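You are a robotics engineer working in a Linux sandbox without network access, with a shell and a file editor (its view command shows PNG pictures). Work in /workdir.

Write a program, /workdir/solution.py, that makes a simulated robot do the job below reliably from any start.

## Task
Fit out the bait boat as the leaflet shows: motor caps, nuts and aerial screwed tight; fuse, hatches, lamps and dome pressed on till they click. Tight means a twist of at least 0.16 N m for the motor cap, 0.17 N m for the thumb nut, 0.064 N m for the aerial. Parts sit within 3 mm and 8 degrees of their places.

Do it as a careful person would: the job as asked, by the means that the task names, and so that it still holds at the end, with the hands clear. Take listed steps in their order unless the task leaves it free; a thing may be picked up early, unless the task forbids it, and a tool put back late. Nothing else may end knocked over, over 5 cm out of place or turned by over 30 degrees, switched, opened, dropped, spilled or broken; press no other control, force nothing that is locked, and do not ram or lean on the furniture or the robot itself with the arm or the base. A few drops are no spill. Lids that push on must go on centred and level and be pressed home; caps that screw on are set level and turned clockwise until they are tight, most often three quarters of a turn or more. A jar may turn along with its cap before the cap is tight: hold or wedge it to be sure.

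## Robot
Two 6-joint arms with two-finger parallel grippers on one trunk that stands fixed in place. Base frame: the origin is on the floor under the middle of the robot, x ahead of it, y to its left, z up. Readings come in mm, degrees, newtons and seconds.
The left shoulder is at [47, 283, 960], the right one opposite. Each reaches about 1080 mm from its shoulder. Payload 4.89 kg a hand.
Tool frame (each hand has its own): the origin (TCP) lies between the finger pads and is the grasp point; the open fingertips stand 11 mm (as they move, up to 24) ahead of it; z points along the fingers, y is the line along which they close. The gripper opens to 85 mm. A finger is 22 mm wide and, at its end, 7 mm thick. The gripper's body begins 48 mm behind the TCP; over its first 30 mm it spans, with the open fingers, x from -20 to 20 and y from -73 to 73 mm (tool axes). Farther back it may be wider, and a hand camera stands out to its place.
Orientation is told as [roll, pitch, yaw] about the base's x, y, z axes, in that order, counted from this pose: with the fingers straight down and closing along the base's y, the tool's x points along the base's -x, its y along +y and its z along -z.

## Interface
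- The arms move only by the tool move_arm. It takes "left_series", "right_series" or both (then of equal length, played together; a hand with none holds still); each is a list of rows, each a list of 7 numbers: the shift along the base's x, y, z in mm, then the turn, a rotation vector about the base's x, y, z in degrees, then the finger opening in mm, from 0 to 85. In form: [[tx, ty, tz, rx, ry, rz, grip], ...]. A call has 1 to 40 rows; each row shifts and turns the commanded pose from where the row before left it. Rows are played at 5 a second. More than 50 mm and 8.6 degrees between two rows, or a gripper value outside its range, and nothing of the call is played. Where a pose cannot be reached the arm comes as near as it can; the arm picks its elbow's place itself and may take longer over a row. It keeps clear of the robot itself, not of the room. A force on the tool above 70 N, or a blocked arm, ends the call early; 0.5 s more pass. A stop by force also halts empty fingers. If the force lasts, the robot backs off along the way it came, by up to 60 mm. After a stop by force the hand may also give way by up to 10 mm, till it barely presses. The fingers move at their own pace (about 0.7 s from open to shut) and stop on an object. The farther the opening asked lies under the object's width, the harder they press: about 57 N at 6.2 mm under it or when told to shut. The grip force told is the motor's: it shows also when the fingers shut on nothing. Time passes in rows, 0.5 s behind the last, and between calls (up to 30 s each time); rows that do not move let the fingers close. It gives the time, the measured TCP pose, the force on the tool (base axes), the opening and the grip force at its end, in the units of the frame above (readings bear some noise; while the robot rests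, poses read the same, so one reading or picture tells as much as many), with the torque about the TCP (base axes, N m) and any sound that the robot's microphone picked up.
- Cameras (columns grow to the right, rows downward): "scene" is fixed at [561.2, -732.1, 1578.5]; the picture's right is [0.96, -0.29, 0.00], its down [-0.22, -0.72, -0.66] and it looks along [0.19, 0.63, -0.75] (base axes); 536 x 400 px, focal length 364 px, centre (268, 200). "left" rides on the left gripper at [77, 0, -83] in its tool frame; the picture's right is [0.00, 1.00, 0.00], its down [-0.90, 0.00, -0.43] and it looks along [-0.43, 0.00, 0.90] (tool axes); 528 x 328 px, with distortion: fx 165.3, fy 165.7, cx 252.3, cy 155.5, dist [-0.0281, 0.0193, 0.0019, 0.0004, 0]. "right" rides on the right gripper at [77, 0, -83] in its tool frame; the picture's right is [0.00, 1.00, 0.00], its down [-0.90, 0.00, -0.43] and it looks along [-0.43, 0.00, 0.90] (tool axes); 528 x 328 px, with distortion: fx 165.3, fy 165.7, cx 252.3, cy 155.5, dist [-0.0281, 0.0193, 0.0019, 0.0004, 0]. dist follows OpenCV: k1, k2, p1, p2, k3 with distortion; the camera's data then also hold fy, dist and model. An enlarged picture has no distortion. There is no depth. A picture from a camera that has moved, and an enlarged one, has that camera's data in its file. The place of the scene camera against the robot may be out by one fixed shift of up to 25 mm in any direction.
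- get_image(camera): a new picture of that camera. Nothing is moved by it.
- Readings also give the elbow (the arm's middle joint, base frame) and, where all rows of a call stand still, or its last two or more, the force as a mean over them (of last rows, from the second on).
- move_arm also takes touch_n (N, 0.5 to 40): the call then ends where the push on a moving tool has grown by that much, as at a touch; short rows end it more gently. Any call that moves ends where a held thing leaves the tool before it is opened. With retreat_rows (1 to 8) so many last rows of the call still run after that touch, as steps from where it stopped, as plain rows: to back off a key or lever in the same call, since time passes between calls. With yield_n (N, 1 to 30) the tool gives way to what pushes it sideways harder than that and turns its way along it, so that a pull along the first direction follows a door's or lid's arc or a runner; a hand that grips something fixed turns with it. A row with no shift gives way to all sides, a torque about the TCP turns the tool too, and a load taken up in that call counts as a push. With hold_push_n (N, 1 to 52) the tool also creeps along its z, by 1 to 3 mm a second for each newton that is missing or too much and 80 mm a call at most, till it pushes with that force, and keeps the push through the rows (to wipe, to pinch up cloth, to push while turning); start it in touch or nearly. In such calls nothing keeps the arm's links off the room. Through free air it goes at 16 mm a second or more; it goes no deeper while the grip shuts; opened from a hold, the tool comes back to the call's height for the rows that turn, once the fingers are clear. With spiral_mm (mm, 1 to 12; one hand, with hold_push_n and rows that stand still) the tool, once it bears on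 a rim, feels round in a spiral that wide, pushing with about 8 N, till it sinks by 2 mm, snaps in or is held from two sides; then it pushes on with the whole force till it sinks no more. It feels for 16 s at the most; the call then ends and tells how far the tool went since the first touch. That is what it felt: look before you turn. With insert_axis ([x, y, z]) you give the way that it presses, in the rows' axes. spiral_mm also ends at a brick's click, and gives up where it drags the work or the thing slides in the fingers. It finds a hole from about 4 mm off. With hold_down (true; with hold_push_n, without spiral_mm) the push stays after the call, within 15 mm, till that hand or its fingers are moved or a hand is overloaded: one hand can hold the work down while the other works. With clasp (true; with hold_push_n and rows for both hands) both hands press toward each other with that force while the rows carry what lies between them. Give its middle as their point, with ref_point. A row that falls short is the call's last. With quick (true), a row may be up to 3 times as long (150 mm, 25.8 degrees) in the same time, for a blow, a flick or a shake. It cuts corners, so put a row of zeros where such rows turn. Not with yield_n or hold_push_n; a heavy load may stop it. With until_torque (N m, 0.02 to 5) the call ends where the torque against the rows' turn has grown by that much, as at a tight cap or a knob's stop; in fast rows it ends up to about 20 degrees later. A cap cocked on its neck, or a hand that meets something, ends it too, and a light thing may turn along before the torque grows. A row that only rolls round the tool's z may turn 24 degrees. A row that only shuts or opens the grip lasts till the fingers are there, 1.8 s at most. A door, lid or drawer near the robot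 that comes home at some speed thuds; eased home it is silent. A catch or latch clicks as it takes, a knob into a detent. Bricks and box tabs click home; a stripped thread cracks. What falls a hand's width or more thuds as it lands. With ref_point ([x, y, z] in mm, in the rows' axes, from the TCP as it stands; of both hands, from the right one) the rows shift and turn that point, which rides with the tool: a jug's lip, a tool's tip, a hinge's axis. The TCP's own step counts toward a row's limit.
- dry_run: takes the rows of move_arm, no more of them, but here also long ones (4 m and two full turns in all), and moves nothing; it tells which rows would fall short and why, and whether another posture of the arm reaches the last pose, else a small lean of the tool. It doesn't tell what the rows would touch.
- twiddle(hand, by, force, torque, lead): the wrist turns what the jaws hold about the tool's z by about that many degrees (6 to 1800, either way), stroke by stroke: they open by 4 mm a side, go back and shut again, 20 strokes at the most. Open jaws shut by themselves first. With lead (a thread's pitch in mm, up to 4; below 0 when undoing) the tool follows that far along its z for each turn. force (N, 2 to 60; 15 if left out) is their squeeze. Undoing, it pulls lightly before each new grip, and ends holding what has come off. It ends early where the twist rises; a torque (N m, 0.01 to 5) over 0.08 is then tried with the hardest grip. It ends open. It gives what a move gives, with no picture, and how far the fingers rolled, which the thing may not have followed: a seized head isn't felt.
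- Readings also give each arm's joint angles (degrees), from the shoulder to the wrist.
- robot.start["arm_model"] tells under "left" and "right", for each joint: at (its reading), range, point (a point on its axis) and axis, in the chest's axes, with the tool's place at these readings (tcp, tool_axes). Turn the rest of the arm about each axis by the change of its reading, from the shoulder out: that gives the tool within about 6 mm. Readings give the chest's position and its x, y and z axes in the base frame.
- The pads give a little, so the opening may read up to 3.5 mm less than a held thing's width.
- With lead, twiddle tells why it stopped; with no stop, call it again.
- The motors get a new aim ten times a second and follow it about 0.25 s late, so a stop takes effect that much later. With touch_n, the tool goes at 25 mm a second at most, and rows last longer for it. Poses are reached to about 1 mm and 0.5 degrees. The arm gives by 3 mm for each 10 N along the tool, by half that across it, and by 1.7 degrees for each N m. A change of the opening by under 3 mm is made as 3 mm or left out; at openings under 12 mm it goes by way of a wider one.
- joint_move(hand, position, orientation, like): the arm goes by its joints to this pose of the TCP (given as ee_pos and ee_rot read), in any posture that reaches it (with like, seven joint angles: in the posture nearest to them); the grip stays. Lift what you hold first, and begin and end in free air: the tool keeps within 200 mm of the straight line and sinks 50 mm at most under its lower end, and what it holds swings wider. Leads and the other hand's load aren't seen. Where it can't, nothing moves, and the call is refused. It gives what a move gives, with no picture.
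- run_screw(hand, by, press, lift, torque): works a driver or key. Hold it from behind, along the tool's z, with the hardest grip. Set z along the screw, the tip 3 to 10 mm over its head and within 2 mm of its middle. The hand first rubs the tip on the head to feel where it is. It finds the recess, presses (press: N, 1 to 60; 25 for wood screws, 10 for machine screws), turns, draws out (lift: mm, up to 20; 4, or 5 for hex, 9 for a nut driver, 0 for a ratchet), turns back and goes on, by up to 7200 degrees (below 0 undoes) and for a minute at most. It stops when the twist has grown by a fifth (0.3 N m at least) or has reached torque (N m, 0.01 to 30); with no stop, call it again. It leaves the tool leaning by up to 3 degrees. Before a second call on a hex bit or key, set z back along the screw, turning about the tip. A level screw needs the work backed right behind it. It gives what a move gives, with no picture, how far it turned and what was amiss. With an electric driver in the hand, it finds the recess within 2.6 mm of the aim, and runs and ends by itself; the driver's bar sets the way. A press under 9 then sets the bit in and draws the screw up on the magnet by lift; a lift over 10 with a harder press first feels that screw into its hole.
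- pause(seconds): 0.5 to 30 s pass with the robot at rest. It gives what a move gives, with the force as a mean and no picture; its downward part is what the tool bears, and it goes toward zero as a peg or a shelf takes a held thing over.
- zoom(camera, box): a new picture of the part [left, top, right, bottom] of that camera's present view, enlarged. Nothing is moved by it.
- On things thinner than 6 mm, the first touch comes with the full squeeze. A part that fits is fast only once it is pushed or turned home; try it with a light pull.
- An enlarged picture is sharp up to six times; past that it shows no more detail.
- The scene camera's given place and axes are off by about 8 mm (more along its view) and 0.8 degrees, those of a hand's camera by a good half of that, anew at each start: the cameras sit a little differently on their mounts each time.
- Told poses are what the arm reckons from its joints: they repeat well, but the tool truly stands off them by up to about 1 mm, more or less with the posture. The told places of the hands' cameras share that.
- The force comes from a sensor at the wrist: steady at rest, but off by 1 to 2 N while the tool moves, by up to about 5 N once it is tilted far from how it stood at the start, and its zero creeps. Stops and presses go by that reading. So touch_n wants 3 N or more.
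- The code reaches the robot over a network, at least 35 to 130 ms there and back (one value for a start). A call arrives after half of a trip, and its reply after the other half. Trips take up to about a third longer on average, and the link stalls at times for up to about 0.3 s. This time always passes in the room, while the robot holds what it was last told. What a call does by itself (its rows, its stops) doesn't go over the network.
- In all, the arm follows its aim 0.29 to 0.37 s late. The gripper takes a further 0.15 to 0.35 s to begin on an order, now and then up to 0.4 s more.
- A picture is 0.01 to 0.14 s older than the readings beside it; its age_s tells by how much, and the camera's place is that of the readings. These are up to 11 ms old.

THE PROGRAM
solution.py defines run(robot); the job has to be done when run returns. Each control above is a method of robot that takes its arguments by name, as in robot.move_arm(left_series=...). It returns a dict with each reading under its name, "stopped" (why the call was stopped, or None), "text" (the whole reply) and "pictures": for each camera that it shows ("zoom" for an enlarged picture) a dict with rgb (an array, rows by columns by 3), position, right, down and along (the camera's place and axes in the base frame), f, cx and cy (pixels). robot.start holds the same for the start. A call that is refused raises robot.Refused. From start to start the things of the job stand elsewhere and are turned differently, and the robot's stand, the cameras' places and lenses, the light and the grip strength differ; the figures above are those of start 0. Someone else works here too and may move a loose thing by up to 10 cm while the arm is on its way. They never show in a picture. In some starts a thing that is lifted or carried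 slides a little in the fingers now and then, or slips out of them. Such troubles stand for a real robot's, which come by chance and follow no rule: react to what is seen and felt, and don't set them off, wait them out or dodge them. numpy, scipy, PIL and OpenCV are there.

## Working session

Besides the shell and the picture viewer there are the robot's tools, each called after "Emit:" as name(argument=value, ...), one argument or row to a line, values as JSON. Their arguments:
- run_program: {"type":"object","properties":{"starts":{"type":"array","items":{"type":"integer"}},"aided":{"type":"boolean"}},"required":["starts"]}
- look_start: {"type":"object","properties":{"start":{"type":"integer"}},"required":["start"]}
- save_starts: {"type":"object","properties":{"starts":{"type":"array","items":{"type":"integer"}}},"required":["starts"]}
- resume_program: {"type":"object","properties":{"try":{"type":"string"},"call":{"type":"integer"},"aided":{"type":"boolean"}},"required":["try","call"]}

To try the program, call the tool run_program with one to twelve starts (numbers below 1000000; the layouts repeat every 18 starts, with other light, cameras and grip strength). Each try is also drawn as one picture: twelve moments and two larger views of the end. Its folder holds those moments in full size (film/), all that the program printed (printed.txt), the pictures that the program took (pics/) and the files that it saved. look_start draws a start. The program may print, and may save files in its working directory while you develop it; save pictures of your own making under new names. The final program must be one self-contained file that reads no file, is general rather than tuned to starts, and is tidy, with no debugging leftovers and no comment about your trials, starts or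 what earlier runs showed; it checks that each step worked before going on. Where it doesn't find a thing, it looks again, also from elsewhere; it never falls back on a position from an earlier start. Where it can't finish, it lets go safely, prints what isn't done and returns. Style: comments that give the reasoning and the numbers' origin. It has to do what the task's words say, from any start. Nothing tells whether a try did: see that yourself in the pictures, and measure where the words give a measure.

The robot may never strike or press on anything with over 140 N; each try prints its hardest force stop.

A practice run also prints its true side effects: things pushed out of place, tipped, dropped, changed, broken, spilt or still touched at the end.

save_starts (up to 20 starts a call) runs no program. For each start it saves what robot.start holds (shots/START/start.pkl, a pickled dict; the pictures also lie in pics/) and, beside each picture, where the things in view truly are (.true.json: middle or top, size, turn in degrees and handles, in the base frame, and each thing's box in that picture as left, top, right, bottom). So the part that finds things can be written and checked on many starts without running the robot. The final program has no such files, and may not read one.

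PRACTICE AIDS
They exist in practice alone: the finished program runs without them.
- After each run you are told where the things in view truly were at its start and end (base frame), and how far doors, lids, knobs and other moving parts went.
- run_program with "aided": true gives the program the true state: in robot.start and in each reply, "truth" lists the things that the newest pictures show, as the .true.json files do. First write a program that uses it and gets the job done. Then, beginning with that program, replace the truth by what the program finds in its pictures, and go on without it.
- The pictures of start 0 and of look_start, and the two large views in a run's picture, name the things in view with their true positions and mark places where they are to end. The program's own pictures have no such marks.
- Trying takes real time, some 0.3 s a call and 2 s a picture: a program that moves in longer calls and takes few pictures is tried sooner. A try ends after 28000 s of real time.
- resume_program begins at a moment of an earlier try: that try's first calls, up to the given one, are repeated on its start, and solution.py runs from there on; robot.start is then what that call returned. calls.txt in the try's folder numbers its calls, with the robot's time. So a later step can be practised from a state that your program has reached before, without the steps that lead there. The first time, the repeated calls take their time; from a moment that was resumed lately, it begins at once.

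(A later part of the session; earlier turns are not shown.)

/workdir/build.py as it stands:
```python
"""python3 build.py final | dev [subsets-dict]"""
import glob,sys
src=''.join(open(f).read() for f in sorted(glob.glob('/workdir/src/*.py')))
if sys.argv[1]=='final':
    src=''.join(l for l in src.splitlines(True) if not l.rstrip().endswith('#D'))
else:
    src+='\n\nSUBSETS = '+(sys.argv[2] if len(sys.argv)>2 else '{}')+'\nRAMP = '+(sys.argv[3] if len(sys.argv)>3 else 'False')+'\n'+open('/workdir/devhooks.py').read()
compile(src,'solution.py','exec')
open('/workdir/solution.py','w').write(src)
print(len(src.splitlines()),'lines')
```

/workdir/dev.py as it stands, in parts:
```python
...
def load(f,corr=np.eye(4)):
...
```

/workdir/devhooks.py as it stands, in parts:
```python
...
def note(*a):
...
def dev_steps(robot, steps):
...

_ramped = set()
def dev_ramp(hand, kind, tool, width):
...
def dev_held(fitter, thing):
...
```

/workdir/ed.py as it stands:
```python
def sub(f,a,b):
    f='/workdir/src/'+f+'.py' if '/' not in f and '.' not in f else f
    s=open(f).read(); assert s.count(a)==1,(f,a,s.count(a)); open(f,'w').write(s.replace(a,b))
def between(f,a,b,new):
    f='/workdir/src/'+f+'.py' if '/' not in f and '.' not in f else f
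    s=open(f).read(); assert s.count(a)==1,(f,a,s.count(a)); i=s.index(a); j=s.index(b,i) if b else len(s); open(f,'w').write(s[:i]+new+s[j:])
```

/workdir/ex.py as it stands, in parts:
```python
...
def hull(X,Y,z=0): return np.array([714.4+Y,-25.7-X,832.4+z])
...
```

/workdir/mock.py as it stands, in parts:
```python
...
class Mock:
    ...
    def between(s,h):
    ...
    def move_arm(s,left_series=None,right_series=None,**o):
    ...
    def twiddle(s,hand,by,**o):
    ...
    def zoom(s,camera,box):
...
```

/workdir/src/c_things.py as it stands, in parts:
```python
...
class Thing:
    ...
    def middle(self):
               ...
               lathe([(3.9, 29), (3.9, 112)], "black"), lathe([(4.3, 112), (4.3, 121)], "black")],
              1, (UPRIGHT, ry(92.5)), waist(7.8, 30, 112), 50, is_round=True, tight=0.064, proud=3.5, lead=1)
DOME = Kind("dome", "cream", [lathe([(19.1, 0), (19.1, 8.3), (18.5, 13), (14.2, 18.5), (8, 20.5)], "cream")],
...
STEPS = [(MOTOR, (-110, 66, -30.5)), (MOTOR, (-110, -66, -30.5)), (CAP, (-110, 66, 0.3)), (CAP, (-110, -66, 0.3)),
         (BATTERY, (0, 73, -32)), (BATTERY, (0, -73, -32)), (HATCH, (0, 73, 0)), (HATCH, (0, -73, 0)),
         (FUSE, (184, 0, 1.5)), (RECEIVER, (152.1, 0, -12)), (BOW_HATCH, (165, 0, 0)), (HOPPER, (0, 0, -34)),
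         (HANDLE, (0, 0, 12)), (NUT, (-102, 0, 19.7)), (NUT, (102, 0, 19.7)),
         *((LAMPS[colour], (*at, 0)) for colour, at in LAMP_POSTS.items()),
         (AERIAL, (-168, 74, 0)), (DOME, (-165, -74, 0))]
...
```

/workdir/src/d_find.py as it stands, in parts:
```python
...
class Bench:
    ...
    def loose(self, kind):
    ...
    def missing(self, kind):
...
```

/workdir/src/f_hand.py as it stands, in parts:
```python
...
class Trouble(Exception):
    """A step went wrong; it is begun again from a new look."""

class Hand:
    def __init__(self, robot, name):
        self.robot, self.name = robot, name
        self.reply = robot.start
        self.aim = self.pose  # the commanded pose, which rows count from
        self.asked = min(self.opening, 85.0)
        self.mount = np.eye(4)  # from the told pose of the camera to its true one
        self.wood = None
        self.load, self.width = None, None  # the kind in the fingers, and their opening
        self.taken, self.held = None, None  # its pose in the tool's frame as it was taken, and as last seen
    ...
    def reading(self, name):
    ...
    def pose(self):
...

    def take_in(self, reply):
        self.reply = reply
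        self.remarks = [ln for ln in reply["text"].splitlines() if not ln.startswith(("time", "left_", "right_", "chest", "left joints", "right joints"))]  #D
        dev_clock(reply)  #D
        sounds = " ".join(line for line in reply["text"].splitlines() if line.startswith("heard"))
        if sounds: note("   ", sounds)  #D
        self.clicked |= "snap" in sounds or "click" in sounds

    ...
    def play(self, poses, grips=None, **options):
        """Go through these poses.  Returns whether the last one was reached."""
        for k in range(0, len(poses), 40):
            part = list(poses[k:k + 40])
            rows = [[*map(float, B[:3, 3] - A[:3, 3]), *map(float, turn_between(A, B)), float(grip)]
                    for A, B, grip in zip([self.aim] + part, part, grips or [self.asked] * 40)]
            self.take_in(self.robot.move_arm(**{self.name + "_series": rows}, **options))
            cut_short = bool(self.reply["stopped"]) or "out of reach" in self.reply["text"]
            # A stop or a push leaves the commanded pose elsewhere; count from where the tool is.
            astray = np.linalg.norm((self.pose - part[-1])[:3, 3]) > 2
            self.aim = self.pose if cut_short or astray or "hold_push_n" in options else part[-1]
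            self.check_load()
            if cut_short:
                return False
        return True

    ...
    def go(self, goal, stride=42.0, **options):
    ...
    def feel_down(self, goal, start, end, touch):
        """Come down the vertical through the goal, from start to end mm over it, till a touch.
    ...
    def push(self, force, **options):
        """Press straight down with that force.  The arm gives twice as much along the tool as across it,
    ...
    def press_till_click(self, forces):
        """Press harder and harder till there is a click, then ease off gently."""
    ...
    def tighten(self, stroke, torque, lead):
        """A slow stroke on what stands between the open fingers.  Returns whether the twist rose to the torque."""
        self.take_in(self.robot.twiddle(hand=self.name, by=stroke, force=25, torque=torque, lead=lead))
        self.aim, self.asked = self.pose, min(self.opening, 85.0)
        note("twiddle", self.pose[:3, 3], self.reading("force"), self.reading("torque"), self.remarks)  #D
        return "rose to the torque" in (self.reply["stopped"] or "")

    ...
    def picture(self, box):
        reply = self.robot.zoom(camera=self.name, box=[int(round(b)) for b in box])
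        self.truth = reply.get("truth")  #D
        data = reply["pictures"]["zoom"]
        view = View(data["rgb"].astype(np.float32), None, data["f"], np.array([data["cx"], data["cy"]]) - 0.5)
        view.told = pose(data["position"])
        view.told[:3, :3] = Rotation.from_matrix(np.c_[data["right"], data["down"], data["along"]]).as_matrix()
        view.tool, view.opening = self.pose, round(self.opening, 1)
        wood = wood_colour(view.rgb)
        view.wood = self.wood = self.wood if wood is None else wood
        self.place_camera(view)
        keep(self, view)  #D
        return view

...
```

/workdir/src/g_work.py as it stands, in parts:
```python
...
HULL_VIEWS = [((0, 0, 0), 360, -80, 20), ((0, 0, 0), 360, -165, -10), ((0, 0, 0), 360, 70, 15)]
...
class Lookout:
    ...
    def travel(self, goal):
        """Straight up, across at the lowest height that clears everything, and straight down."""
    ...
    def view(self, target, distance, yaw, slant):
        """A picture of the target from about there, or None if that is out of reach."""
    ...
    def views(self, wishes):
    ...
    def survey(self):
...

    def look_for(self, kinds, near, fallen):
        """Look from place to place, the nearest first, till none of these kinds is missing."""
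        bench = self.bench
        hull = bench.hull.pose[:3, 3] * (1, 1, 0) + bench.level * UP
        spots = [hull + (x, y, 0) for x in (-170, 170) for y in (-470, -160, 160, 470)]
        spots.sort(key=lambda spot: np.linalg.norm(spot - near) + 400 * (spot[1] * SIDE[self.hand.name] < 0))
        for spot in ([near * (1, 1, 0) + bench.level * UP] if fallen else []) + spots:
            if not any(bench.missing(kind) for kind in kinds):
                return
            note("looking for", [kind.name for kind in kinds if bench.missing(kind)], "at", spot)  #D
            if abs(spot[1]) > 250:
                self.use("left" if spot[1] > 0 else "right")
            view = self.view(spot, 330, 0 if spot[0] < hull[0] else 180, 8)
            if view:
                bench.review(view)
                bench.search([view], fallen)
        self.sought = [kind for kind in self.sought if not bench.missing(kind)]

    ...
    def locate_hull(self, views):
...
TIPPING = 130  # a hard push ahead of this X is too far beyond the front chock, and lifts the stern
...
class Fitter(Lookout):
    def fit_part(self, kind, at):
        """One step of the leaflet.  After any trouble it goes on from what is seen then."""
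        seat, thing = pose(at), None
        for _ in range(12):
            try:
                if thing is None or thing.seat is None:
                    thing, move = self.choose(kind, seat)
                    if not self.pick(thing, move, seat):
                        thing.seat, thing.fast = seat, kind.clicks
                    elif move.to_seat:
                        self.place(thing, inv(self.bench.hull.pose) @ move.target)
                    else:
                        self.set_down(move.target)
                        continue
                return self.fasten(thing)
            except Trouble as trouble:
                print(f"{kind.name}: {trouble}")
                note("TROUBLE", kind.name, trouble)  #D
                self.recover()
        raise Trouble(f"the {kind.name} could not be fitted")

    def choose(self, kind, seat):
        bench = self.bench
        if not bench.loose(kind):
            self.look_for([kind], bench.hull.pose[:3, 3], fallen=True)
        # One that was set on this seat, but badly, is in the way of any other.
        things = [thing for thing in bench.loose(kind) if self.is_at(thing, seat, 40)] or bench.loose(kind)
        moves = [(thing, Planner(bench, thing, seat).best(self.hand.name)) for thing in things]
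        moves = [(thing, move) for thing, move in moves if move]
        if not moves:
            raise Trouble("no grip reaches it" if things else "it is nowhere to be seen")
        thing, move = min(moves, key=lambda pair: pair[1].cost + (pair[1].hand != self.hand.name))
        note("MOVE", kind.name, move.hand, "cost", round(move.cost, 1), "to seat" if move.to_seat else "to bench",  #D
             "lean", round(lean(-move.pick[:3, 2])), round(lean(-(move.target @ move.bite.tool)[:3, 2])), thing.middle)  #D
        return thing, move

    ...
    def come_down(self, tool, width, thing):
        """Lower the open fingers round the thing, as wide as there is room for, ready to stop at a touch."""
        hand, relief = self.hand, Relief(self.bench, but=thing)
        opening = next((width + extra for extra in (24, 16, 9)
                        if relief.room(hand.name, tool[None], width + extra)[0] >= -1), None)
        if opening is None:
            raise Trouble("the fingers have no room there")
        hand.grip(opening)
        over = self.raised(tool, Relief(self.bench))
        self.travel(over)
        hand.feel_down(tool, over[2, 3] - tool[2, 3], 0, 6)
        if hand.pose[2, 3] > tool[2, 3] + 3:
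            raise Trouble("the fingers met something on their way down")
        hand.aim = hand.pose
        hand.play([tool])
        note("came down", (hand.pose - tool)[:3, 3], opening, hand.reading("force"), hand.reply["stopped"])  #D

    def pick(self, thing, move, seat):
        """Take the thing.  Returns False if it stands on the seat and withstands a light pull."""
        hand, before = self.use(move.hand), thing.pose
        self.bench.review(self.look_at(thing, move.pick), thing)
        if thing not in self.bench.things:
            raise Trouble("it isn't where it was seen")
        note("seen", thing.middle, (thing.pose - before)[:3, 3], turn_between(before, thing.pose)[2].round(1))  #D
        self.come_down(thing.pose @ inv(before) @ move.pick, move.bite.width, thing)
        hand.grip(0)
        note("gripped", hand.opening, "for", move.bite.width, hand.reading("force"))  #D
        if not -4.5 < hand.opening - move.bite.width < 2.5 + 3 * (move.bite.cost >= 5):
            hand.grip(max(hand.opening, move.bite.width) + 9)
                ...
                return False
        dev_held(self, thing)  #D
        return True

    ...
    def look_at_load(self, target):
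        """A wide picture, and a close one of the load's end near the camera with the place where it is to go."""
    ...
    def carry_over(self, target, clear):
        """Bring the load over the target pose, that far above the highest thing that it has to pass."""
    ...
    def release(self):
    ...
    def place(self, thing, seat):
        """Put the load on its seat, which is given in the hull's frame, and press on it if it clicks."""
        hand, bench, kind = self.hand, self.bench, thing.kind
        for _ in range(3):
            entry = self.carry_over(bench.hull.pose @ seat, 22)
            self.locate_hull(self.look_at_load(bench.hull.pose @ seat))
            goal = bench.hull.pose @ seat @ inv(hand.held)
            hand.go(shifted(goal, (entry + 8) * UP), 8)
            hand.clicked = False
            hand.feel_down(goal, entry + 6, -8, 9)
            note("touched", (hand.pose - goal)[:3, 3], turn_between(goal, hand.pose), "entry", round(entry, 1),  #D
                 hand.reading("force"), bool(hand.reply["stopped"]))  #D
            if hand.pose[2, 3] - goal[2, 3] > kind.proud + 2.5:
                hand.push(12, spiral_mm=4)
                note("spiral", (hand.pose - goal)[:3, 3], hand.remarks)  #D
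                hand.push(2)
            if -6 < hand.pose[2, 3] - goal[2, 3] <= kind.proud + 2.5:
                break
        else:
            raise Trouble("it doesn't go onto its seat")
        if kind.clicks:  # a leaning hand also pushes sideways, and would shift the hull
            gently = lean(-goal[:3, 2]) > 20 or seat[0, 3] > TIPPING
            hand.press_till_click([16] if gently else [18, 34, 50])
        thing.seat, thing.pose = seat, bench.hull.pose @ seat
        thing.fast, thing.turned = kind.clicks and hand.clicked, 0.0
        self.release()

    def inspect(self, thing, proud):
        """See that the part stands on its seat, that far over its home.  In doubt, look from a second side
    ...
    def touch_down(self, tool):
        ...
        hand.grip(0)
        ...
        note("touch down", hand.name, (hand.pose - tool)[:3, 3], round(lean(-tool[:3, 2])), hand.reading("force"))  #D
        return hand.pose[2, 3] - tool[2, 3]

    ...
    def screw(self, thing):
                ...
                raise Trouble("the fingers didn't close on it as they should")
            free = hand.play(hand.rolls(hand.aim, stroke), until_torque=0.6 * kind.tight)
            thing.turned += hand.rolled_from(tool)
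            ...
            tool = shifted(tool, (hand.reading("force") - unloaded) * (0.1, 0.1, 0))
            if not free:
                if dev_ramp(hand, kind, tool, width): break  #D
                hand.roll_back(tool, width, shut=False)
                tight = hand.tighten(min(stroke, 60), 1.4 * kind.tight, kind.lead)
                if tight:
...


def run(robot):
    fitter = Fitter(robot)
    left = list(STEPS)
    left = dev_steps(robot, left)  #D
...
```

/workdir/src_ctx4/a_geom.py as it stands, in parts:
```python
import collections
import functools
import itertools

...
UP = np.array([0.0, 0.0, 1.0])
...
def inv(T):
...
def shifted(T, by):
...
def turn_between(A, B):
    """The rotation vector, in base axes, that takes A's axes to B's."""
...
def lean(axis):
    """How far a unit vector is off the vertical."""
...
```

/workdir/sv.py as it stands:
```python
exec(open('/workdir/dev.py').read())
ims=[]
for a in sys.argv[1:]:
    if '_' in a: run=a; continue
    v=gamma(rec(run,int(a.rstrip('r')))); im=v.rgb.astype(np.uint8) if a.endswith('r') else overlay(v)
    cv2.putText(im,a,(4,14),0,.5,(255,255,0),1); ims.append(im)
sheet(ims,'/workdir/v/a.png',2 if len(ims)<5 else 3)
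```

```bash
cd /workdir; cp -r src src_ctx5; python3 - <<'E'
from ed import *
sub('c_things',"tight=0.064, proud=3.5, lead=1)","tight=0.064, proud=3, lead=1)")
between('g_work',"        hand, bench, kind = self.hand, self.bench, thing.kind\n        for _ in range(3):\n            entry","        thing.seat, thing.pose = seat, bench.hull.pose @ seat",'''        hand, bench, kind = self.hand, self.bench, thing.kind
        # Caught on a post or a coaming it stands 2.5 mm too high at least; on a well's rim, far more.
        highest = kind.proud + 2.5 if kind.proud else 6
        for attempt in range(3):
            entry = self.carry_over(bench.hull.pose @ seat, 22)
            self.locate_hull(self.look_at_load(bench.hull.pose @ seat))
            goal = bench.hull.pose @ seat @ inv(hand.held)
            hand.go(shifted(goal, (entry + 8) * UP), 8)
            hand.clicked = False
            hand.feel_down(goal, entry + 6, -8, 9)
            note("touched", (hand.pose - goal)[:3, 3], turn_between(goal, hand.pose), "entry", round(entry, 1),  #D
                 hand.reading("force"), bool(hand.reply["stopped"]))  #D
            if hand.height_over(goal) > kind.proud + 1.5:  # a push lets it slide off a chamfer
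                hand.push(14)
                note("nudged", (hand.pose - goal)[:3, 3], hand.reading("force"))  #D
                if attempt and hand.height_over(goal) > highest:  # a last resort, as it may drag the hull
                    hand.push(12, spiral_mm=3)
                    note("spiral", (hand.pose - goal)[:3, 3], hand.remarks)  #D
                hand.push(2)
            if -6 < hand.height_over(goal) <= highest:
                break
        else:
            raise Trouble("it doesn't go onto its seat")
        if kind.clicks and seat[0, 3] < TIPPING:  # a leaning hand also pushes sideways, and would shift the hull
            hand.press_till_click([16] if lean(-goal[:3, 2]) > 20 else [18, 34, 50])
''')
sub('g_work',"if hand.pose[2, 3] > tool[2, 3] + 3:","if hand.height_over(tool) > 3:")
sub('g_work',"return hand.pose[2, 3] - tool[2, 3]","return hand.height_over(tool)")
sub('f_hand','''    def take_in(self, reply):
        self.reply = reply
''','''    def height_over(self, tool):
        return self.pose[2, 3] - tool[2, 3]

    def call(self, control, **arguments):
        try:
            reply = getattr(self.robot, control)(**arguments)
        except self.robot.Refused as refusal:
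            raise Trouble(f"{control} was refused ({refusal})") from refusal
        return reply

    def act(self, control, **arguments):
        self.reply = reply = self.call(control, **arguments)
''')
sub('f_hand','''self.take_in(self.robot.move_arm(**{self.name + "_series": rows}, **options))''','''self.act("move_arm", **{self.name + "_series": rows}, **options)''')
sub('f_hand','''self.take_in(self.robot.twiddle(hand=self.name, by=stroke, force=25, torque=torque, lead=lead))''','''self.act("twiddle", hand=self.name, by=stroke, force=25, torque=torque, lead=lead)''')
sub('f_hand','''self.robot.zoom(camera=self.name, box=[int(round(b)) for b in box])''','''self.call("zoom", camera=self.name, box=[int(round(b)) for b in box])''')
sub('f_hand','''            reply = getattr(self.robot, control)(**arguments)
        except self.robot.Refused as refusal:
            raise Trouble(f"{control} was refused ({refusal})") from refusal
        return reply
''','''            return getattr(self.robot, control)(**arguments)
        except self.robot.Refused as refusal:
            raise Trouble(f"{control} was refused ({refusal})") from refusal
''')
sub('f_hand','''class Hand:
''','''class Impasse(Exception):
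    """The job can't go on."""


class Hand:
''')
# screwing
sub('g_work',"until_torque=0.6 * kind.tight)","until_torque=0.03 + 0.4 * kind.tight)")
sub('g_work','''            if not free:
                if dev_ramp(hand, kind, tool, width): break  #D
''','''            if not free or thing.turned > 1.1 * thread:
''')
sub('g_work',"1.4 * kind.tight, kind.lead)","1.7 * kind.tight, kind.lead)")
sub('g_work',"        dev_held(self, thing)  #D\n","")
# sweeps
sub('g_work','''    def look_for(self, kinds, near, fallen):
        """Look from place to place, the nearest first, till none of these kinds is missing."""''','''    def look_for(self, kinds, near, fallen, turn=0):
        """Look from place to place, the nearest first, till none of these kinds is missing."""''')
sub('g_work',"view = self.view(spot, 330, 0 if spot[0] < hull[0] else 180, 8)","view = self.view(spot, 330, turn + (0 if spot[0] < hull[0] else 180), 8)")
sub('g_work','''        if not bench.loose(kind):
            self.look_for([kind], bench.hull.pose[:3, 3], fallen=True)
''','''        for turn in (0, 60, -60):
            if not bench.loose(kind):
                self.look_for([kind], bench.hull.pose[:3, 3], True, turn)
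        if not bench.loose(kind):
            raise Impasse(f"the {kind.name} is nowhere to be seen")
''')
sub('g_work','''raise Trouble("no grip reaches it" if things else "it is nowhere to be seen")''','''raise Trouble("no grip reaches it")''')
sub('g_work','''        raise Trouble(f"the {kind.name} could not be fitted")''','''        raise Impasse(f"the {kind.name} could not be fitted")''')
between('g_work',"\n\ndef run(robot):",None,'''
    def withdraw(self):
        """Set down what is still held on whatever is under it, and take the hand clear."""
        hand = self.hand
        with contextlib.suppress(Trouble):
            if hand.load:
                hand.feel_down(hand.pose, 0, -300, 5)
                self.release()
        with contextlib.suppress(Trouble):
            self.travel(hand.park)


def run(robot):
    fitter = Fitter(robot)
    left = list(STEPS)
    left = dev_steps(robot, left)  #D
    try:
        fitter.survey()
        note("survey", [(thing.kind.name, thing.middle.round().tolist()) for thing in fitter.bench.things])  #D
        while left:
            fitter.fit_part(*left[0])
            left.pop(0)
    except (Trouble, Impasse) as reason:
        print(f"Stopped: {reason}.  Not fitted: {', '.join(kind.name for kind, _ in left)}.")
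    fitter.withdraw()
''')
sub('a_geom',"import collections\n","import collections\nimport contextlib\n")
s=open('devhooks.py').read(); open('devhooks.py','w').write(s[:s.index("_ramped = set()")])
E
grep -n "Refused" mock.py; python3 build.py dev; (time python3 mock.py 21) 2>&1 | tail -12
```

```text
15:    class Refused(Exception): pass
1950 lines
fuse: the hull isn't where it was seen
fuse: the hull isn't where it was seen
fuse: the hull isn't where it was seen
fuse: the hull isn't where it was seen
fuse: the hull isn't where it was seen
fuse: the hull isn't where it was seen
Stopped: the fuse could not be fitted.  Not fitted: fuse, receiver, bow hatch, hopper, handle, thumb nut, thumb nut, white lamp, green lamp, red lamp, aerial, dome.
sim 787 real 66 pictures 123

real	1m6.330s
user	1m32.232s
sys	0m1.432s
```

```bash
cd /workdir; grep -n -E "hull|MOVE|TROUBLE" mockrun/log.txt | cut -c1-170 | sed -n 1,60p
```

```text
3:   7.4 hull guess 0.74 [765.36  21.44 830.  ]
84: 111.4 survey [('hull', [764.0, 6.0, 807.0]), ('leaflet', [1168.0, -35.0, 872.0]), ('handle', [585.0, 17.0, 779.0]), ('battery hatch', [628.0, 344.0, 754.0]), ('batter
85: 111.4 MOVE motor left cost 1.2 to seat lean 0 0 [844.64 305.42 768.67]
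94: 126.5 hull [763.84  24.58 832.99] [-0.09  0.09 -0.13 -0.01 -0.04 -0.03] 1.0
97: 133.6 hull [763.87  24.6  832.84] [-0.02  0.03 -0.27  0.07  0.01  0.  ] 1.0
99: 133.6 MOVE motor left cost 3.2 to seat lean 15 15 [947.07  69.06 768.67]
109: 148.9 hull [763.76  24.52 832.98] [ 0.09 -0.12 -0.14 -0.   -0.01  0.01] 0.97
112: 156.0 hull [763.71  24.52 832.98] [-0.01 -0.05 -0.14 -0.05 -0.01 -0.02] 0.95
114: 156.0 MOVE motor cap left cost 0.2 to seat lean 0 0 [660.05 536.41 755.62]
125: 178.3 hull [763.84  24.6  832.92] [-0.07  0.13 -0.2  -0.   -0.01  0.01] 0.97
128: 184.2 hull [763.89  24.62 832.88] [-0.02  0.05 -0.24  0.02  0.01  0.02] 0.97
136: 212.7 MOVE motor cap left cost 0.2 to seat lean 0 0 [544.17 407.57 755.62]
147: 232.0 hull [763.75  24.58 833.  ] [ 0.04 -0.14 -0.12  0.02 -0.03 -0.01] 0.98
150: 237.9 hull [763.81  24.63 833.22] [-0.05  0.06  0.1  -0.03 -0.1   0.02] 0.99
158: 268.2 MOVE battery left cost 0.7 to seat lean 0 0 [731.19 280.89 767.17]
167: 280.7 hull [763.92  24.55 832.96] [ 0.08  0.11 -0.15 -0.01  0.05 -0.03] 0.99
170: 287.6 hull [763.94  24.56 832.95] [-0.01  0.02 -0.16  0.    0.1   0.01] 1.0
172: 287.6 MOVE battery left cost 3.0 to seat lean 15 15 [1017.31  230.75  767.17]
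181: 302.5 hull [763.66  24.66 833.02] [-0.1  -0.28 -0.1   0.02  0.   -0.02] 0.91
184: 309.4 hull [763.69  24.73 833.18] [-0.07  0.02  0.06  0.01  0.06 -0.  ] 0.92
186: 309.4 MOVE battery hatch left cost 0.4 to seat lean 0 0 [627.65 344.5  753.62]
197: 324.3 hull [763.89  24.64 833.02] [ 0.09  0.2  -0.1  -0.02 -0.01  0.01] 0.82
203: 334.2 MOVE battery hatch right cost 0.4 to seat lean 0 0 [ 827.53 -419.46  753.62]
214: 355.8 hull [763.75  24.56 832.88] [ 0.08 -0.14 -0.24 -0.06  0.02  0.03] 0.87
220: 365.7 MOVE fuse right cost 13.6 to seat lean 30 60 [ 555.12 -325.71  745.62]
229: 386.0 hull [763.79  24.54 832.95] [ 0.02  0.04 -0.17 -0.01  0.05 -0.02] 0.46
230: 386.0 TROUBLE fuse the hull isn't where it was seen
236: 407.2 hull guess 0.72 [765.36  26.82 830.  ]
237: 407.2 hull [763.72  24.71 833.74] [ 2.12 -1.65  0.62  0.03  0.06 -0.06] 0.85
243: 407.2 MOVE fuse left cost 13.6 to seat lean 30 60 [ 555.14 -325.17  745.62]
252: 425.9 hull [763.89  24.62 832.92] [ 0.08  0.17 -0.2  -0.    0.01  0.03] 0.45
253: 425.9 TROUBLE fuse the hull isn't where it was seen
259: 441.4 hull guess 0.72 [765.36  26.82 830.  ]
260: 441.4 hull [763.73  24.71 833.73] [ 2.11 -1.64  0.61  0.02  0.04 -0.05] 0.85
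266: 441.4 MOVE fuse left cost 13.6 to seat lean 30 60 [ 555.19 -325.38  745.62]
275: 460.1 hull [763.91  24.64 833.01] [ 0.07  0.19 -0.11 -0.    0.03  0.02] 0.45
276: 460.1 TROUBLE fuse the hull isn't where it was seen
282: 475.6 hull guess 0.72 [765.36  26.82 830.  ]
283: 475.6 hull [763.72  24.71 833.75] [ 2.11 -1.64  0.63  0.03  0.06 -0.06] 0.85
289: 475.6 MOVE fuse left cost 13.6 to seat lean 30 60 [ 555.37 -325.63  745.62]
298: 494.3 hull [763.83  24.6  833.01] [ 0.11  0.11 -0.11  0.    0.04  0.06] 0.45
299: 494.3 TROUBLE fuse the hull isn't where it was seen
305: 509.8 hull guess 0.72 [765.36  26.82 830.  ]
306: 509.8 hull [763.71  24.71 833.73] [ 2.11 -1.65  0.62  0.02  0.07 -0.05] 0.85
312: 509.8 MOVE fuse left cost 13.6 to seat lean 30 60 [ 555.44 -325.72  745.62]
321: 528.5 hull [764.08  24.53 832.92] [ 0.18  0.36 -0.2  -0.01  0.05 -0.05] 0.46
322: 528.5 TROUBLE fuse the hull isn't where it was seen
328: 544.0 hull guess 0.72 [765.36  26.82 830.  ]
329: 544.0 hull [763.72  24.7  833.74] [ 2.12 -1.64  0.63  0.03  0.06 -0.05] 0.85
335: 544.0 MOVE fuse left cost 13.6 to seat lean 30 60 [ 555.37 -325.99  745.62]
344: 562.7 hull [763.98  24.7  832.99] [-0.    0.26 -0.13 -0.   -0.    0.  ] 0.46
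345: 562.7 TROUBLE fuse the hull isn't where it was seen
351: 578.0 hull guess 0.72 [765.36  26.82 830.  ]
352: 578.0 hull [763.72  24.7  833.72] [ 2.12 -1.65  0.6   0.03  0.06 -0.05] 0.85
358: 578.0 MOVE fuse left cost 13.6 to seat lean 30 60 [ 555.38 -326.08  745.62]
367: 596.7 hull [763.91  24.59 832.92] [ 0.12  0.19 -0.2   0.    0.02  0.03] 0.45
368: 596.7 TROUBLE fuse the hull isn't where it was seen
374: 612.2 hull guess 0.72 [765.36  26.82 830.  ]
375: 612.2 hull [763.72  24.71 833.74] [ 2.11 -1.65  0.62  0.03  0.06 -0.05] 0.84
381: 612.2 MOVE fuse left cost 13.6 to seat lean 30 60 [ 555.58 -326.25  745.62]
```

```bash
cd /workdir; sed -n 220,230p mockrun/log.txt | cut -c1-150; n=$(sed -n 220,229p mockrun/log.txt | grep -o 'v[0-9][0-9][0-9]' | tail -2 | tr -d v | sed 's/^0*//' | tr '\n' ' '); echo $n; python3 sv.py mock_0 $n; sed -n 90,238p src/b_fit.py
```

```text
 365.7 MOVE fuse right cost 13.6 to seat lean 30 60 [ 555.12 -325.71  745.62]
 371.2    [v052]
 371.2 review fuse [0.01 0.24] 1.0 0.88 True
 371.2 seen [ 555.11 -325.48  745.62] [0.01 0.24 0.  ] 0.2
 379.6 came down [ 0.01 -0.   -0.  ] 53 [0. 0. 0.] None
 380.3 gripped 28.30105383358488 for 29 [0. 0. 0.]
 386.0    [v053]
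 386.0    [v054]
 386.0 load [ 0.3   0.    0.16  0.01 -0.15  0.  ] 0.86
 386.0 hull [763.79  24.54 832.95] [ 0.02  0.04 -0.17 -0.01  0.05 -0.02] 0.46
 386.0 TROUBLE fuse the hull isn't where it was seen
53 54
    share = (ahead[:, None, 2:] - near) / (ahead[:, None, 2:] - behind[:, 2:])
    return np.vstack([ahead, (ahead[:, None] + share * (behind - ahead[:, None])).reshape(-1, 3)])


def outline(view, solids, in_camera, screens=(), spacing=4.0):
    """Points on the visible outlines of the solids, with their outward normals in the picture.

    in_camera is the pose of the solids in the camera's frame; screens are (solids, pose in the
    camera's frame) of other things that may stand in the way.
    """
    points, normals = [np.zeros((0, 3))], [np.zeros((0, 2))]
    for solid in solids:
        seen = before_camera(apply(in_camera, solid.points))
        if not solid.outline or len(seen) < 3:
            continue
        ring = seen[cv2.convexHull(view.pixels(seen).astype(np.float32), returnPoints=False)[:, 0]]
        onward = np.roll(ring, -1, 0)
        step = view.pixels(onward) - view.pixels(ring)
        length = np.maximum(np.linalg.norm(step, axis=1), 1e-9)
        ends = np.cumsum(length)
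        along = np.arange(spacing / 2, ends[-1], spacing)
        k = np.searchsorted(ends, along)
        behind = ((ends[k] - along) / length[k])[:, None]
        a, b = behind / ring[k, 2:], (1 - behind) / onward[k, 2:]  # even steps in the picture, not in space
        points.append((a * ring[k] + b * onward[k]) / (a + b))
        normals.append(step[k][:, ::-1] * [1, -1] / length[k][:, None])
    points, normals = np.concatenate(points), np.concatenate(normals)
    keep = view.inside(view.pixels(points), 3)
    points = apply(inv(in_camera), points)
    for group, where in [(solids, in_camera), *screens]:
        eye = inv(where)[:3, 3]
        local = apply(inv(where) @ in_camera, points)
        for solid in group:
            keep[keep] = ~solid.hides(eye, local[keep])
    return points[keep], normals[keep]


def contrast_of(change, brightness):
    """How strong a change of colour is as an edge.  Changes of hue count double, since shadows change only
    the brightness; the contrast is relative to the local brightness, so that edges in the shade count as well."""
    grey = change.mean(-1, keepdims=True)
    return np.sqrt(grey[..., 0] ** 2 + 4 * ((change - grey) ** 2).sum(-1)) / np.sqrt(brightness + 15) / 10


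def clearness(contrast):
    return np.clip((contrast - 0.04) / 0.12, 0, 1)  # the grain stays under 0.04


def nearest_edges(view, pixels, normals, reach):
    """For each point: how far out along its normal the best edge within reach lies, and how clear it is."""
    offsets = np.arange(-2 * reach - 2, 2 * reach + 3) / 2
    tangents = normals[:, ::-1] * [1, -1]
    strip = 0
    for aside in (-1.3, 0, 1.3):
        at = (pixels + aside * tangents)[:, None] + offsets[None, :, None] * normals[:, None]
        strip = strip + cv2.remap(view.rgb, at.astype(np.float32), None, cv2.INTER_LINEAR,
                                  borderMode=cv2.BORDER_REPLICATE) / 3
    offsets, contrast = offsets[2:-2], contrast_of(strip[:, 4:] - strip[:, :-4], strip.mean((1, 2))[:, None])
    middle = contrast[:, 1:-1]
    peaks = (middle >= contrast[:, :-2]) & (middle > contrast[:, 2:])
    worth = peaks * np.sqrt(middle) * np.exp(-0.5 * (offsets[1:-1] / (0.7 * reach)) ** 2)
    k, rows = worth.argmax(1) + 1, np.arange(len(pixels))
    a, b, c = contrast[rows, k - 1], contrast[rows, k], contrast[rows, k + 1]
    fine = np.clip(0.5 * (a - c) / np.minimum(a - 2 * b + c, -1e-6), -0.5, 0.5)
    return offsets[k] + fine / 2, clearness(b) * peaks.any(1)


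@functools.lru_cache(16)
def edge_maps(view):
    """For a loose and a strict tolerance, and for 12 directions of the normal: how clear an edge lies near each pixel."""
    smooth = cv2.GaussianBlur(view.rgb, (0, 0), 0.8)
    across, down = (cv2.Sobel(smooth, -1, *order) / 4 for order in ((1, 0), (0, 1)))
    brightness = cv2.blur(smooth.mean(2), (7, 7))
    angles = np.radians(np.arange(0, 180, 15))
    contrast = np.array([contrast_of(np.cos(a) * across + np.sin(a) * down, brightness) for a in angles], np.float32)
    strongest, maps = contrast.max(0), []
    for a, own in zip(angles, contrast):
        step = np.round([np.sin(a), np.cos(a)]).astype(int)
        ridge = (own >= np.roll(own, step, (0, 1))) & (own >= np.roll(own, -step, (0, 1))) & (own > 0.9 * strongest)
        edges = (clearness(own) * ridge).astype(np.float32)
        maps.append([cv2.GaussianBlur(cv2.dilate(edges, np.ones((n, n))), (0, 0), n / 3) for n in (5, 3)])
    return np.array(maps).swapaxes(0, 1)


def outlines(scene, x):
    """For each item of the scene: its view, its outline's pixels and normals, and how they move with the numbers."""
    nudged = [scene(x + 0.01 * e) for e in np.eye(len(x))]
    for i, (view, solids, in_camera, screens) in enumerate(scene(x)):
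        points, normals = outline(view, solids, in_camera, screens)
        if len(points):
            pixels = view.pixels(apply(in_camera, points))
            moves = np.array([view.pixels(apply(other[i][2], points)) - pixels for other in nudged]) / 0.01
            yield view, pixels, normals, moves


def fit(scene, spread, start=0.0, reaches=(8, 5, 3, 2, 2), expected=None):
    """Adjust numbers till model outlines lie on the pictures' edges (robust Gauss-Newton).

    scene(x) gives a list of (view, solids, pose in the camera's frame, screens); spread is how far
    each number may be off what is expected, which is the start unless given.  Returns the numbers
    and the share of the outline that lies within a pixel and a half of a clear edge.
    """
    x, spread, share = np.zeros(len(spread)) + start, np.maximum(spread, 1e-3), 0.0
    expected = x if expected is None else expected
    for reach in reaches:
        found = [((moves * normals).sum(2).T, *nearest_edges(view, pixels, normals, reach))
                 for view, pixels, normals, moves in outlines(scene, x)]
        if not found:
            break
        slopes, gaps, clear = map(np.concatenate, zip(*found))
        step = np.zeros(len(x))
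        for width in np.geomspace(1.2 * reach, max(0.3 * reach, 0.8), 6):
            # Neighbouring points share their errors, so each counts as good to 2 pixels only.
            weight = clear / (1 + ((gaps - slopes @ step) / width) ** 2) ** 2 / 2.0 ** 2
            step = np.linalg.solve((slopes.T * weight) @ slopes + np.diag(spread ** -2),
                                   (slopes.T * weight) @ gaps - (x - expected) / spread ** 2)
        x = x + step
        share = float(np.mean(clear * (np.abs(gaps - slopes @ step) < 1.5)))
    return x, share


def seek(scene, spread):
    """Like fit, for numbers near zero, but it first tries thousands of them: the nearest edge may be a rib
    or a shadow, while only the true pose has edges all round."""
    spread, chance = np.array(spread, float), np.random.default_rng(0)
    expected = np.zeros(len(spread))
    parts = list(outlines(scene, expected))
    count = sum(len(pixels) for _, pixels, _, _ in parts)
    if not count:
        return expected, 0.0
    some = np.s_[::count // 400 + 1]

    def unlikely(x):
        return 0.006 * ((x / np.maximum(spread, 1e-3)) ** 2).sum(-1)

    def ranked(tries, strict):
        values = []
        for view, pixels, normals, moves in parts:
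            at = np.clip(np.round(pixels[some] + np.tensordot(tries, moves[:, some], 1)), 0, view.size - 1).astype(int)
            direction = np.round(heading(normals[some].T) / 15).astype(int) % 12
            values.append(edge_maps(view)[strict][direction, at[..., 1], at[..., 0]])
        return tries[np.argsort(unlikely(tries) - np.hstack(values).mean(1))]

    tries = chance.normal(size=(4000, len(spread))) * spread * chance.uniform(0.1, 1.6, (4000, 1))
    for strict, scatter in ((0, 0.25), (0, 0.15), (1, 0.08)):
        tries = np.repeat(ranked(tries, strict)[:40], 30, 0)
        tries += chance.normal(size=tries.shape) * spread * scatter
    found = [fit(scene, spread, x, (3, 2, 2), expected) for x in (expected, ranked(tries, 1)[0])]
    return max(found, key=lambda pair: pair[1] - unlikely(pair[0]))
```

View /workdir/v/a.png

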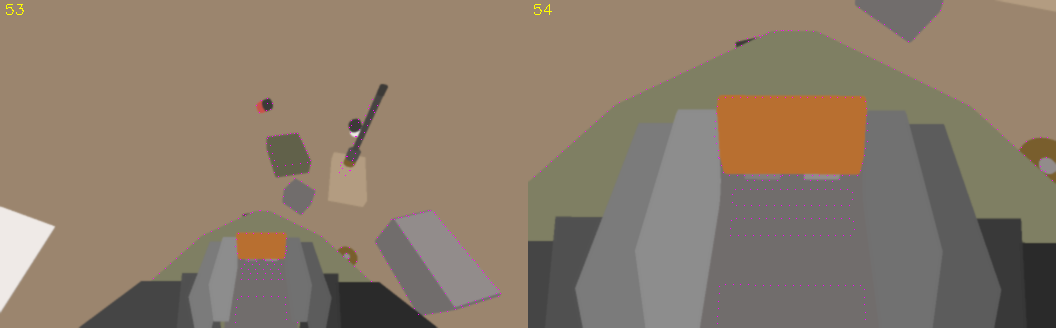

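```bash
cd /workdir; python3 - <<'E'
from ed import *
sub('g_work','''            self.locate_hull(self.look_at_load(bench.hull.pose @ seat))
''','''            if not bench.locate_hull(self.look_at_load(bench.hull.pose @ seat)):  # the hand may hide the deck
                self.locate_hull(self.views(HULL_VIEWS[:1]))
                self.carry_over(bench.hull.pose @ seat, 22)
''')
E
python3 build.py dev; for s in 21 26; do (time python3 mock.py $s) 2>&1 | tail -12 | uniq -c; done
```

```text
1952 lines
      1 sim 942 real 87 pictures 109
      1 
      1 real	1m27.812s
      1 user	1m43.649s
      1 sys	0m1.471s
      1 Stopped: the hopper is nowhere to be seen.  Not fitted: hopper, handle, thumb nut, thumb nut, white lamp, green lamp, red lamp, aerial, dome.
      1 sim 714 real 76 pictures 97
      1 
      1 real	1m16.664s
      1 user	1m33.354s
      1 sys	0m1.651s
```

```bash
cd /workdir; grep -n -E "survey|hopper" mockrun/log.txt | cut -c1-900 | head -20; python3 sv.py mock_0 2 6 8 12
```

```text
37:  61.5 looking for ['hopper', 'block'] at [ 594.67 -185.72  741.39]
44:  67.4 looking for ['hopper', 'block'] at [ 934.67 -185.72  741.39]
51:  72.9 looking for ['hopper', 'block'] at [ 594.67 -495.72  741.39]
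57:  78.4 looking for ['hopper', 'block'] at [ 934.67 -495.72  741.39]
62:  83.9 looking for ['hopper', 'block'] at [594.67 134.28 741.39]
68:  89.2 looking for ['hopper', 'block'] at [934.67 134.28 741.39]
72:  95.5 looking for ['hopper', 'block'] at [594.67 444.28 741.39]
76: 105.5 looking for ['hopper', 'block'] at [934.67 444.28 741.39]
80: 111.0 survey [('hull', [765.0, -44.0, 807.0]), ('leaflet', [1096.0, -57.0, 872.0]), ('handle', [560.0, 41.0, 779.0]), ('battery hatch', [789.0, -406.0, 754.0]), ('battery hatch', [962.0, 228.0, 754.0]), ('battery', [777.0, 425.0, 767.0]), ('battery', [647.0, 435.0, 767.0]), ('aerial', [631.0, -484.0, 802.0]), ('bow hatch', [685.0, -326.0, 754.0]), ('motor cap', [614.0, 273.0, 756.0]), ('motor cap', [759.0, 253.0, 756.0]), ('dome', [839.0, 264.0, 752.0]), ('motor', [614.0, -179.0, 769.0]), ('motor', [607.0, 28.0, 769.0]), ('receiver', [913.0, -124.0, 757.0]), ('fuse', [620.0, -239.0, 746.0]), ('white lamp', [989.0, -422.0, 752.0]), ('green lamp', [909.0, -270.0, 752.0]), ('red lamp', [830.0, -309.0, 752.0]), ('thumb nut', [706.0, -509.0, 747.0]), ('thumb nut', [647.0, -43.0, 747.0])]
311: 540.0 looking for ['hopper'] at [764.63 -25.74 741.39]
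313: 543.5 looking for ['hopper'] at [ 594.63 -185.74  741.39]
316: 548.6 looking for ['hopper'] at [ 934.63 -185.74  741.39]
321: 554.1 looking for ['hopper'] at [ 594.63 -495.74  741.39]
325: 559.6 looking for ['hopper'] at [ 934.63 -495.74  741.39]
330: 565.1 looking for ['hopper'] at [594.63 134.26 741.39]
334: 570.4 looking for ['hopper'] at [934.63 134.26 741.39]
337: 576.7 looking for ['hopper'] at [594.63 444.26 741.39]
339: 586.7 looking for ['hopper'] at [934.63 444.26 741.39]
342: 592.2 looking for ['hopper'] at [764.63 -25.74 741.39]
346: 600.1 looking for ['hopper'] at [594.63 134.26 741.39]
```

View /workdir/v/a.png

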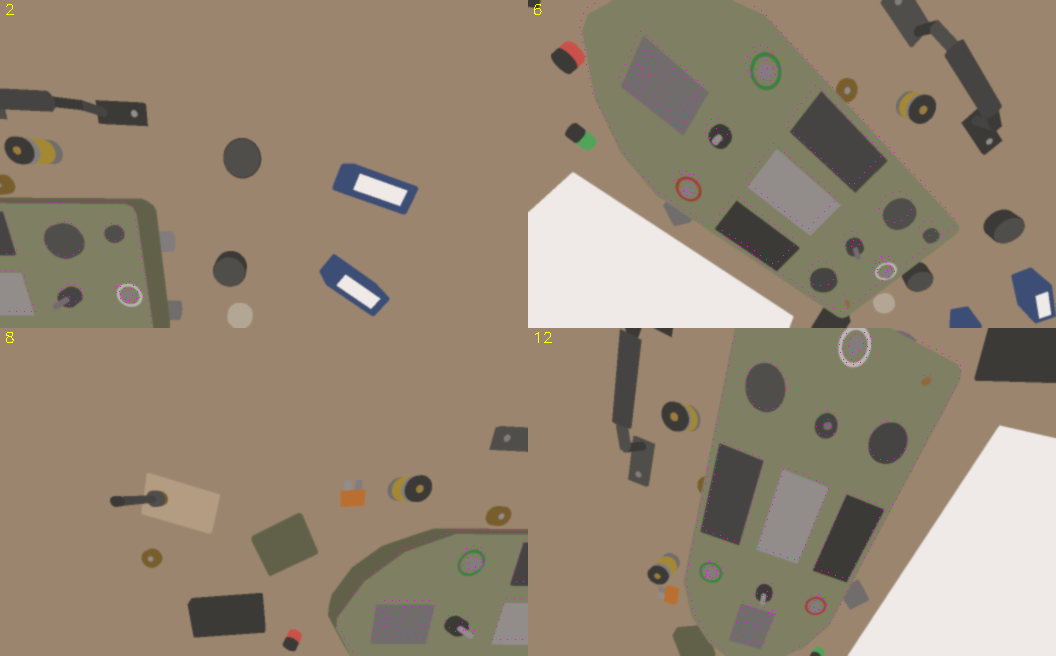

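```bash
cd /workdir; sed -n 1,45p mock.py | cut -c1-220; python3 - <<'E'
import json,glob
for s in range(18):
    for f in glob.glob(f'shots/{s}/pics/*scene*.true.json'):
        d=json.load(open(f)); d=d if isinstance(d,list) else d.get('things',d)
        print(s,[(t['centre'][:2]) for t in d if 'hopper' in t['name']])
E
```

```text
"""Crude offline stand-in for the robot: only to shake out code errors.  python3 mock.py START [slip=N] [move=N]"""
import sys,os,pickle,runpy,time
import numpy as np
os.makedirs('/workdir/mockrun',exist_ok=True); os.chdir('/workdir/mockrun')
for f in os.listdir('.'): os.remove(f)
exec(open('/workdir/solution.py').read())
opts=dict(a.split('=') for a in sys.argv[2:])
K={k.name:k for k in KIT+[HULL,LEAFLET]}
found=pickle.load(open('/workdir/found10.pkl','rb'))[int(sys.argv[1])]
WOOD=np.array([np.log(110.),.2,-.25])
def rgb_of(name,k):
    m=np.array(COLOURS[name or 'grey'][0][0])+WOOD; m[0]+=(-.18,.15,0)[k%3]*(name!='wood')
    g=m[0]-(m[1]+m[2])/3; return tuple(np.clip(np.exp([g+m[1],g,g+m[2]])-10,0,255))
class Mock:
    class Refused(Exception): pass
    def __init__(s):
        s.things=[Thing(K[n],T.copy()) for n,T in found]; s.hull=s.things[0].pose; s.level=s.hull[2,3]-92
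        s.T={h:pose((550,200*d,1060))@FINGERS_DOWN for h,d in SIDE.items()}; s.w={h:85. for h in SIDE}; s.load={h:None for h in SIDE}; s.t=0; s.n=0; s.picks=0; s.looks=0
        s.start=s.reply()
    def reply(s,stopped=None,text=''):
        r=dict(time=s.t,stopped=stopped,text=text,pictures={})
        for h in SIDE:
            r.update({h+'_ee_pos':s.T[h][:3,3].round(1).tolist(),h+'_ee_rot':Rotation.from_matrix((s.T[h]@inv(FINGERS_DOWN))[:3,:3]).as_euler('xyz',degrees=True).tolist(),h+'_grip_width':s.w[h],h+'_force':[0,0,0],h+'_tor
        return r
    def home(s,t):
        for k,at in STEPS:
            p=apply(s.hull,at)
            if k is t.kind and np.linalg.norm(p[:2]-t.pose[:2,3])<4 and t.pose[2,2]>.98: return p[2]
    def sunk(s,t,proud=1):
        z=s.home(t)
        return z+t.kind.proud*proud-t.pose[2,3] if z is not None else s.level-apply(t.pose,t.kind.points)[:,2].min()
    def between(s,h):
        for t in s.things[2:]:
            p=apply(inv(s.T[h])@t.pose,t.kind.skin); q=p[(abs(p[:,0])<11)&(p[:,2]<fingertip(s.w[h]/2))&(p[:,2]>-15)&(abs(p[:,1])<s.w[h]/2+1)]
            if len(q): return t,np.ptp(q[:,1])
    def move_arm(s,left_series=None,right_series=None,**o):
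        h='left' if left_series else 'right'; rows=left_series or right_series; assert 0<len(rows)<=40; stopped=None; text=''; s.t+=.5
        import json; json.dumps([rows,o])
        for r in rows:
            assert np.linalg.norm(r[:3])<=50 and np.linalg.norm(r[3:6])<=(24 if np.linalg.norm(r[:3])<1e-6 else 8.6) and 0<=r[6]<=85,r
            T=pose(turn=r[3:6])@s.T[h]; T[:3,3]=s.T[h][:3,3]+r[:3]; s.T[h]=T; s.t+=.2
            if not Posture(h,T[None]).spare[0]>0: print('OUT OF REACH',T[:3,3])
            if s.load[h] and r[6]>s.w[h]:
                t=s.load[h][0]; t.pose=shifted(t.pose,(min(s.sunk(t),0) if s.sunk(t,0)<0 else s.sunk(t,0))*UP); s.load[h]=None
            if not s.load[h]:
0 [[637.0, -117.0]]
1 [[531.0, -231.0]]
2 [[534.0, -263.0]]
3 [[583.0, -191.0]]
4 [[587.0, 16.0]]
5 [[535.0, -180.0]]
6 [[489.0, -137.0]]
7 [[519.0, -183.0]]
8 [[575.0, -339.0]]
9 [[506.0, -167.0]]
10 [[643.0, -87.0]]
11 [[511.0, -207.0]]
12 [[520.0, -108.0]]
13 [[475.0, -123.0]]
14 [[492.0, -269.0]]
15 [[525.0, -47.0]]
16 [[576.0, -106.0]]
17 [[602.0, -167.0]]
```

```bash
cd /workdir; python3 -c "
import pickle
print([n for n,T in pickle.load(open('found10.pkl','rb'))[26]])"
```

```text
['hull', 'leaflet', 'handle', 'battery hatch', 'battery hatch', 'battery', 'battery', 'block', 'aerial', 'bow hatch', 'motor cap', 'motor cap', 'dome', 'motor', 'motor', 'receiver', 'fuse', 'white lamp', 'green lamp', 'red lamp', 'thumb nut', 'thumb nut']
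```

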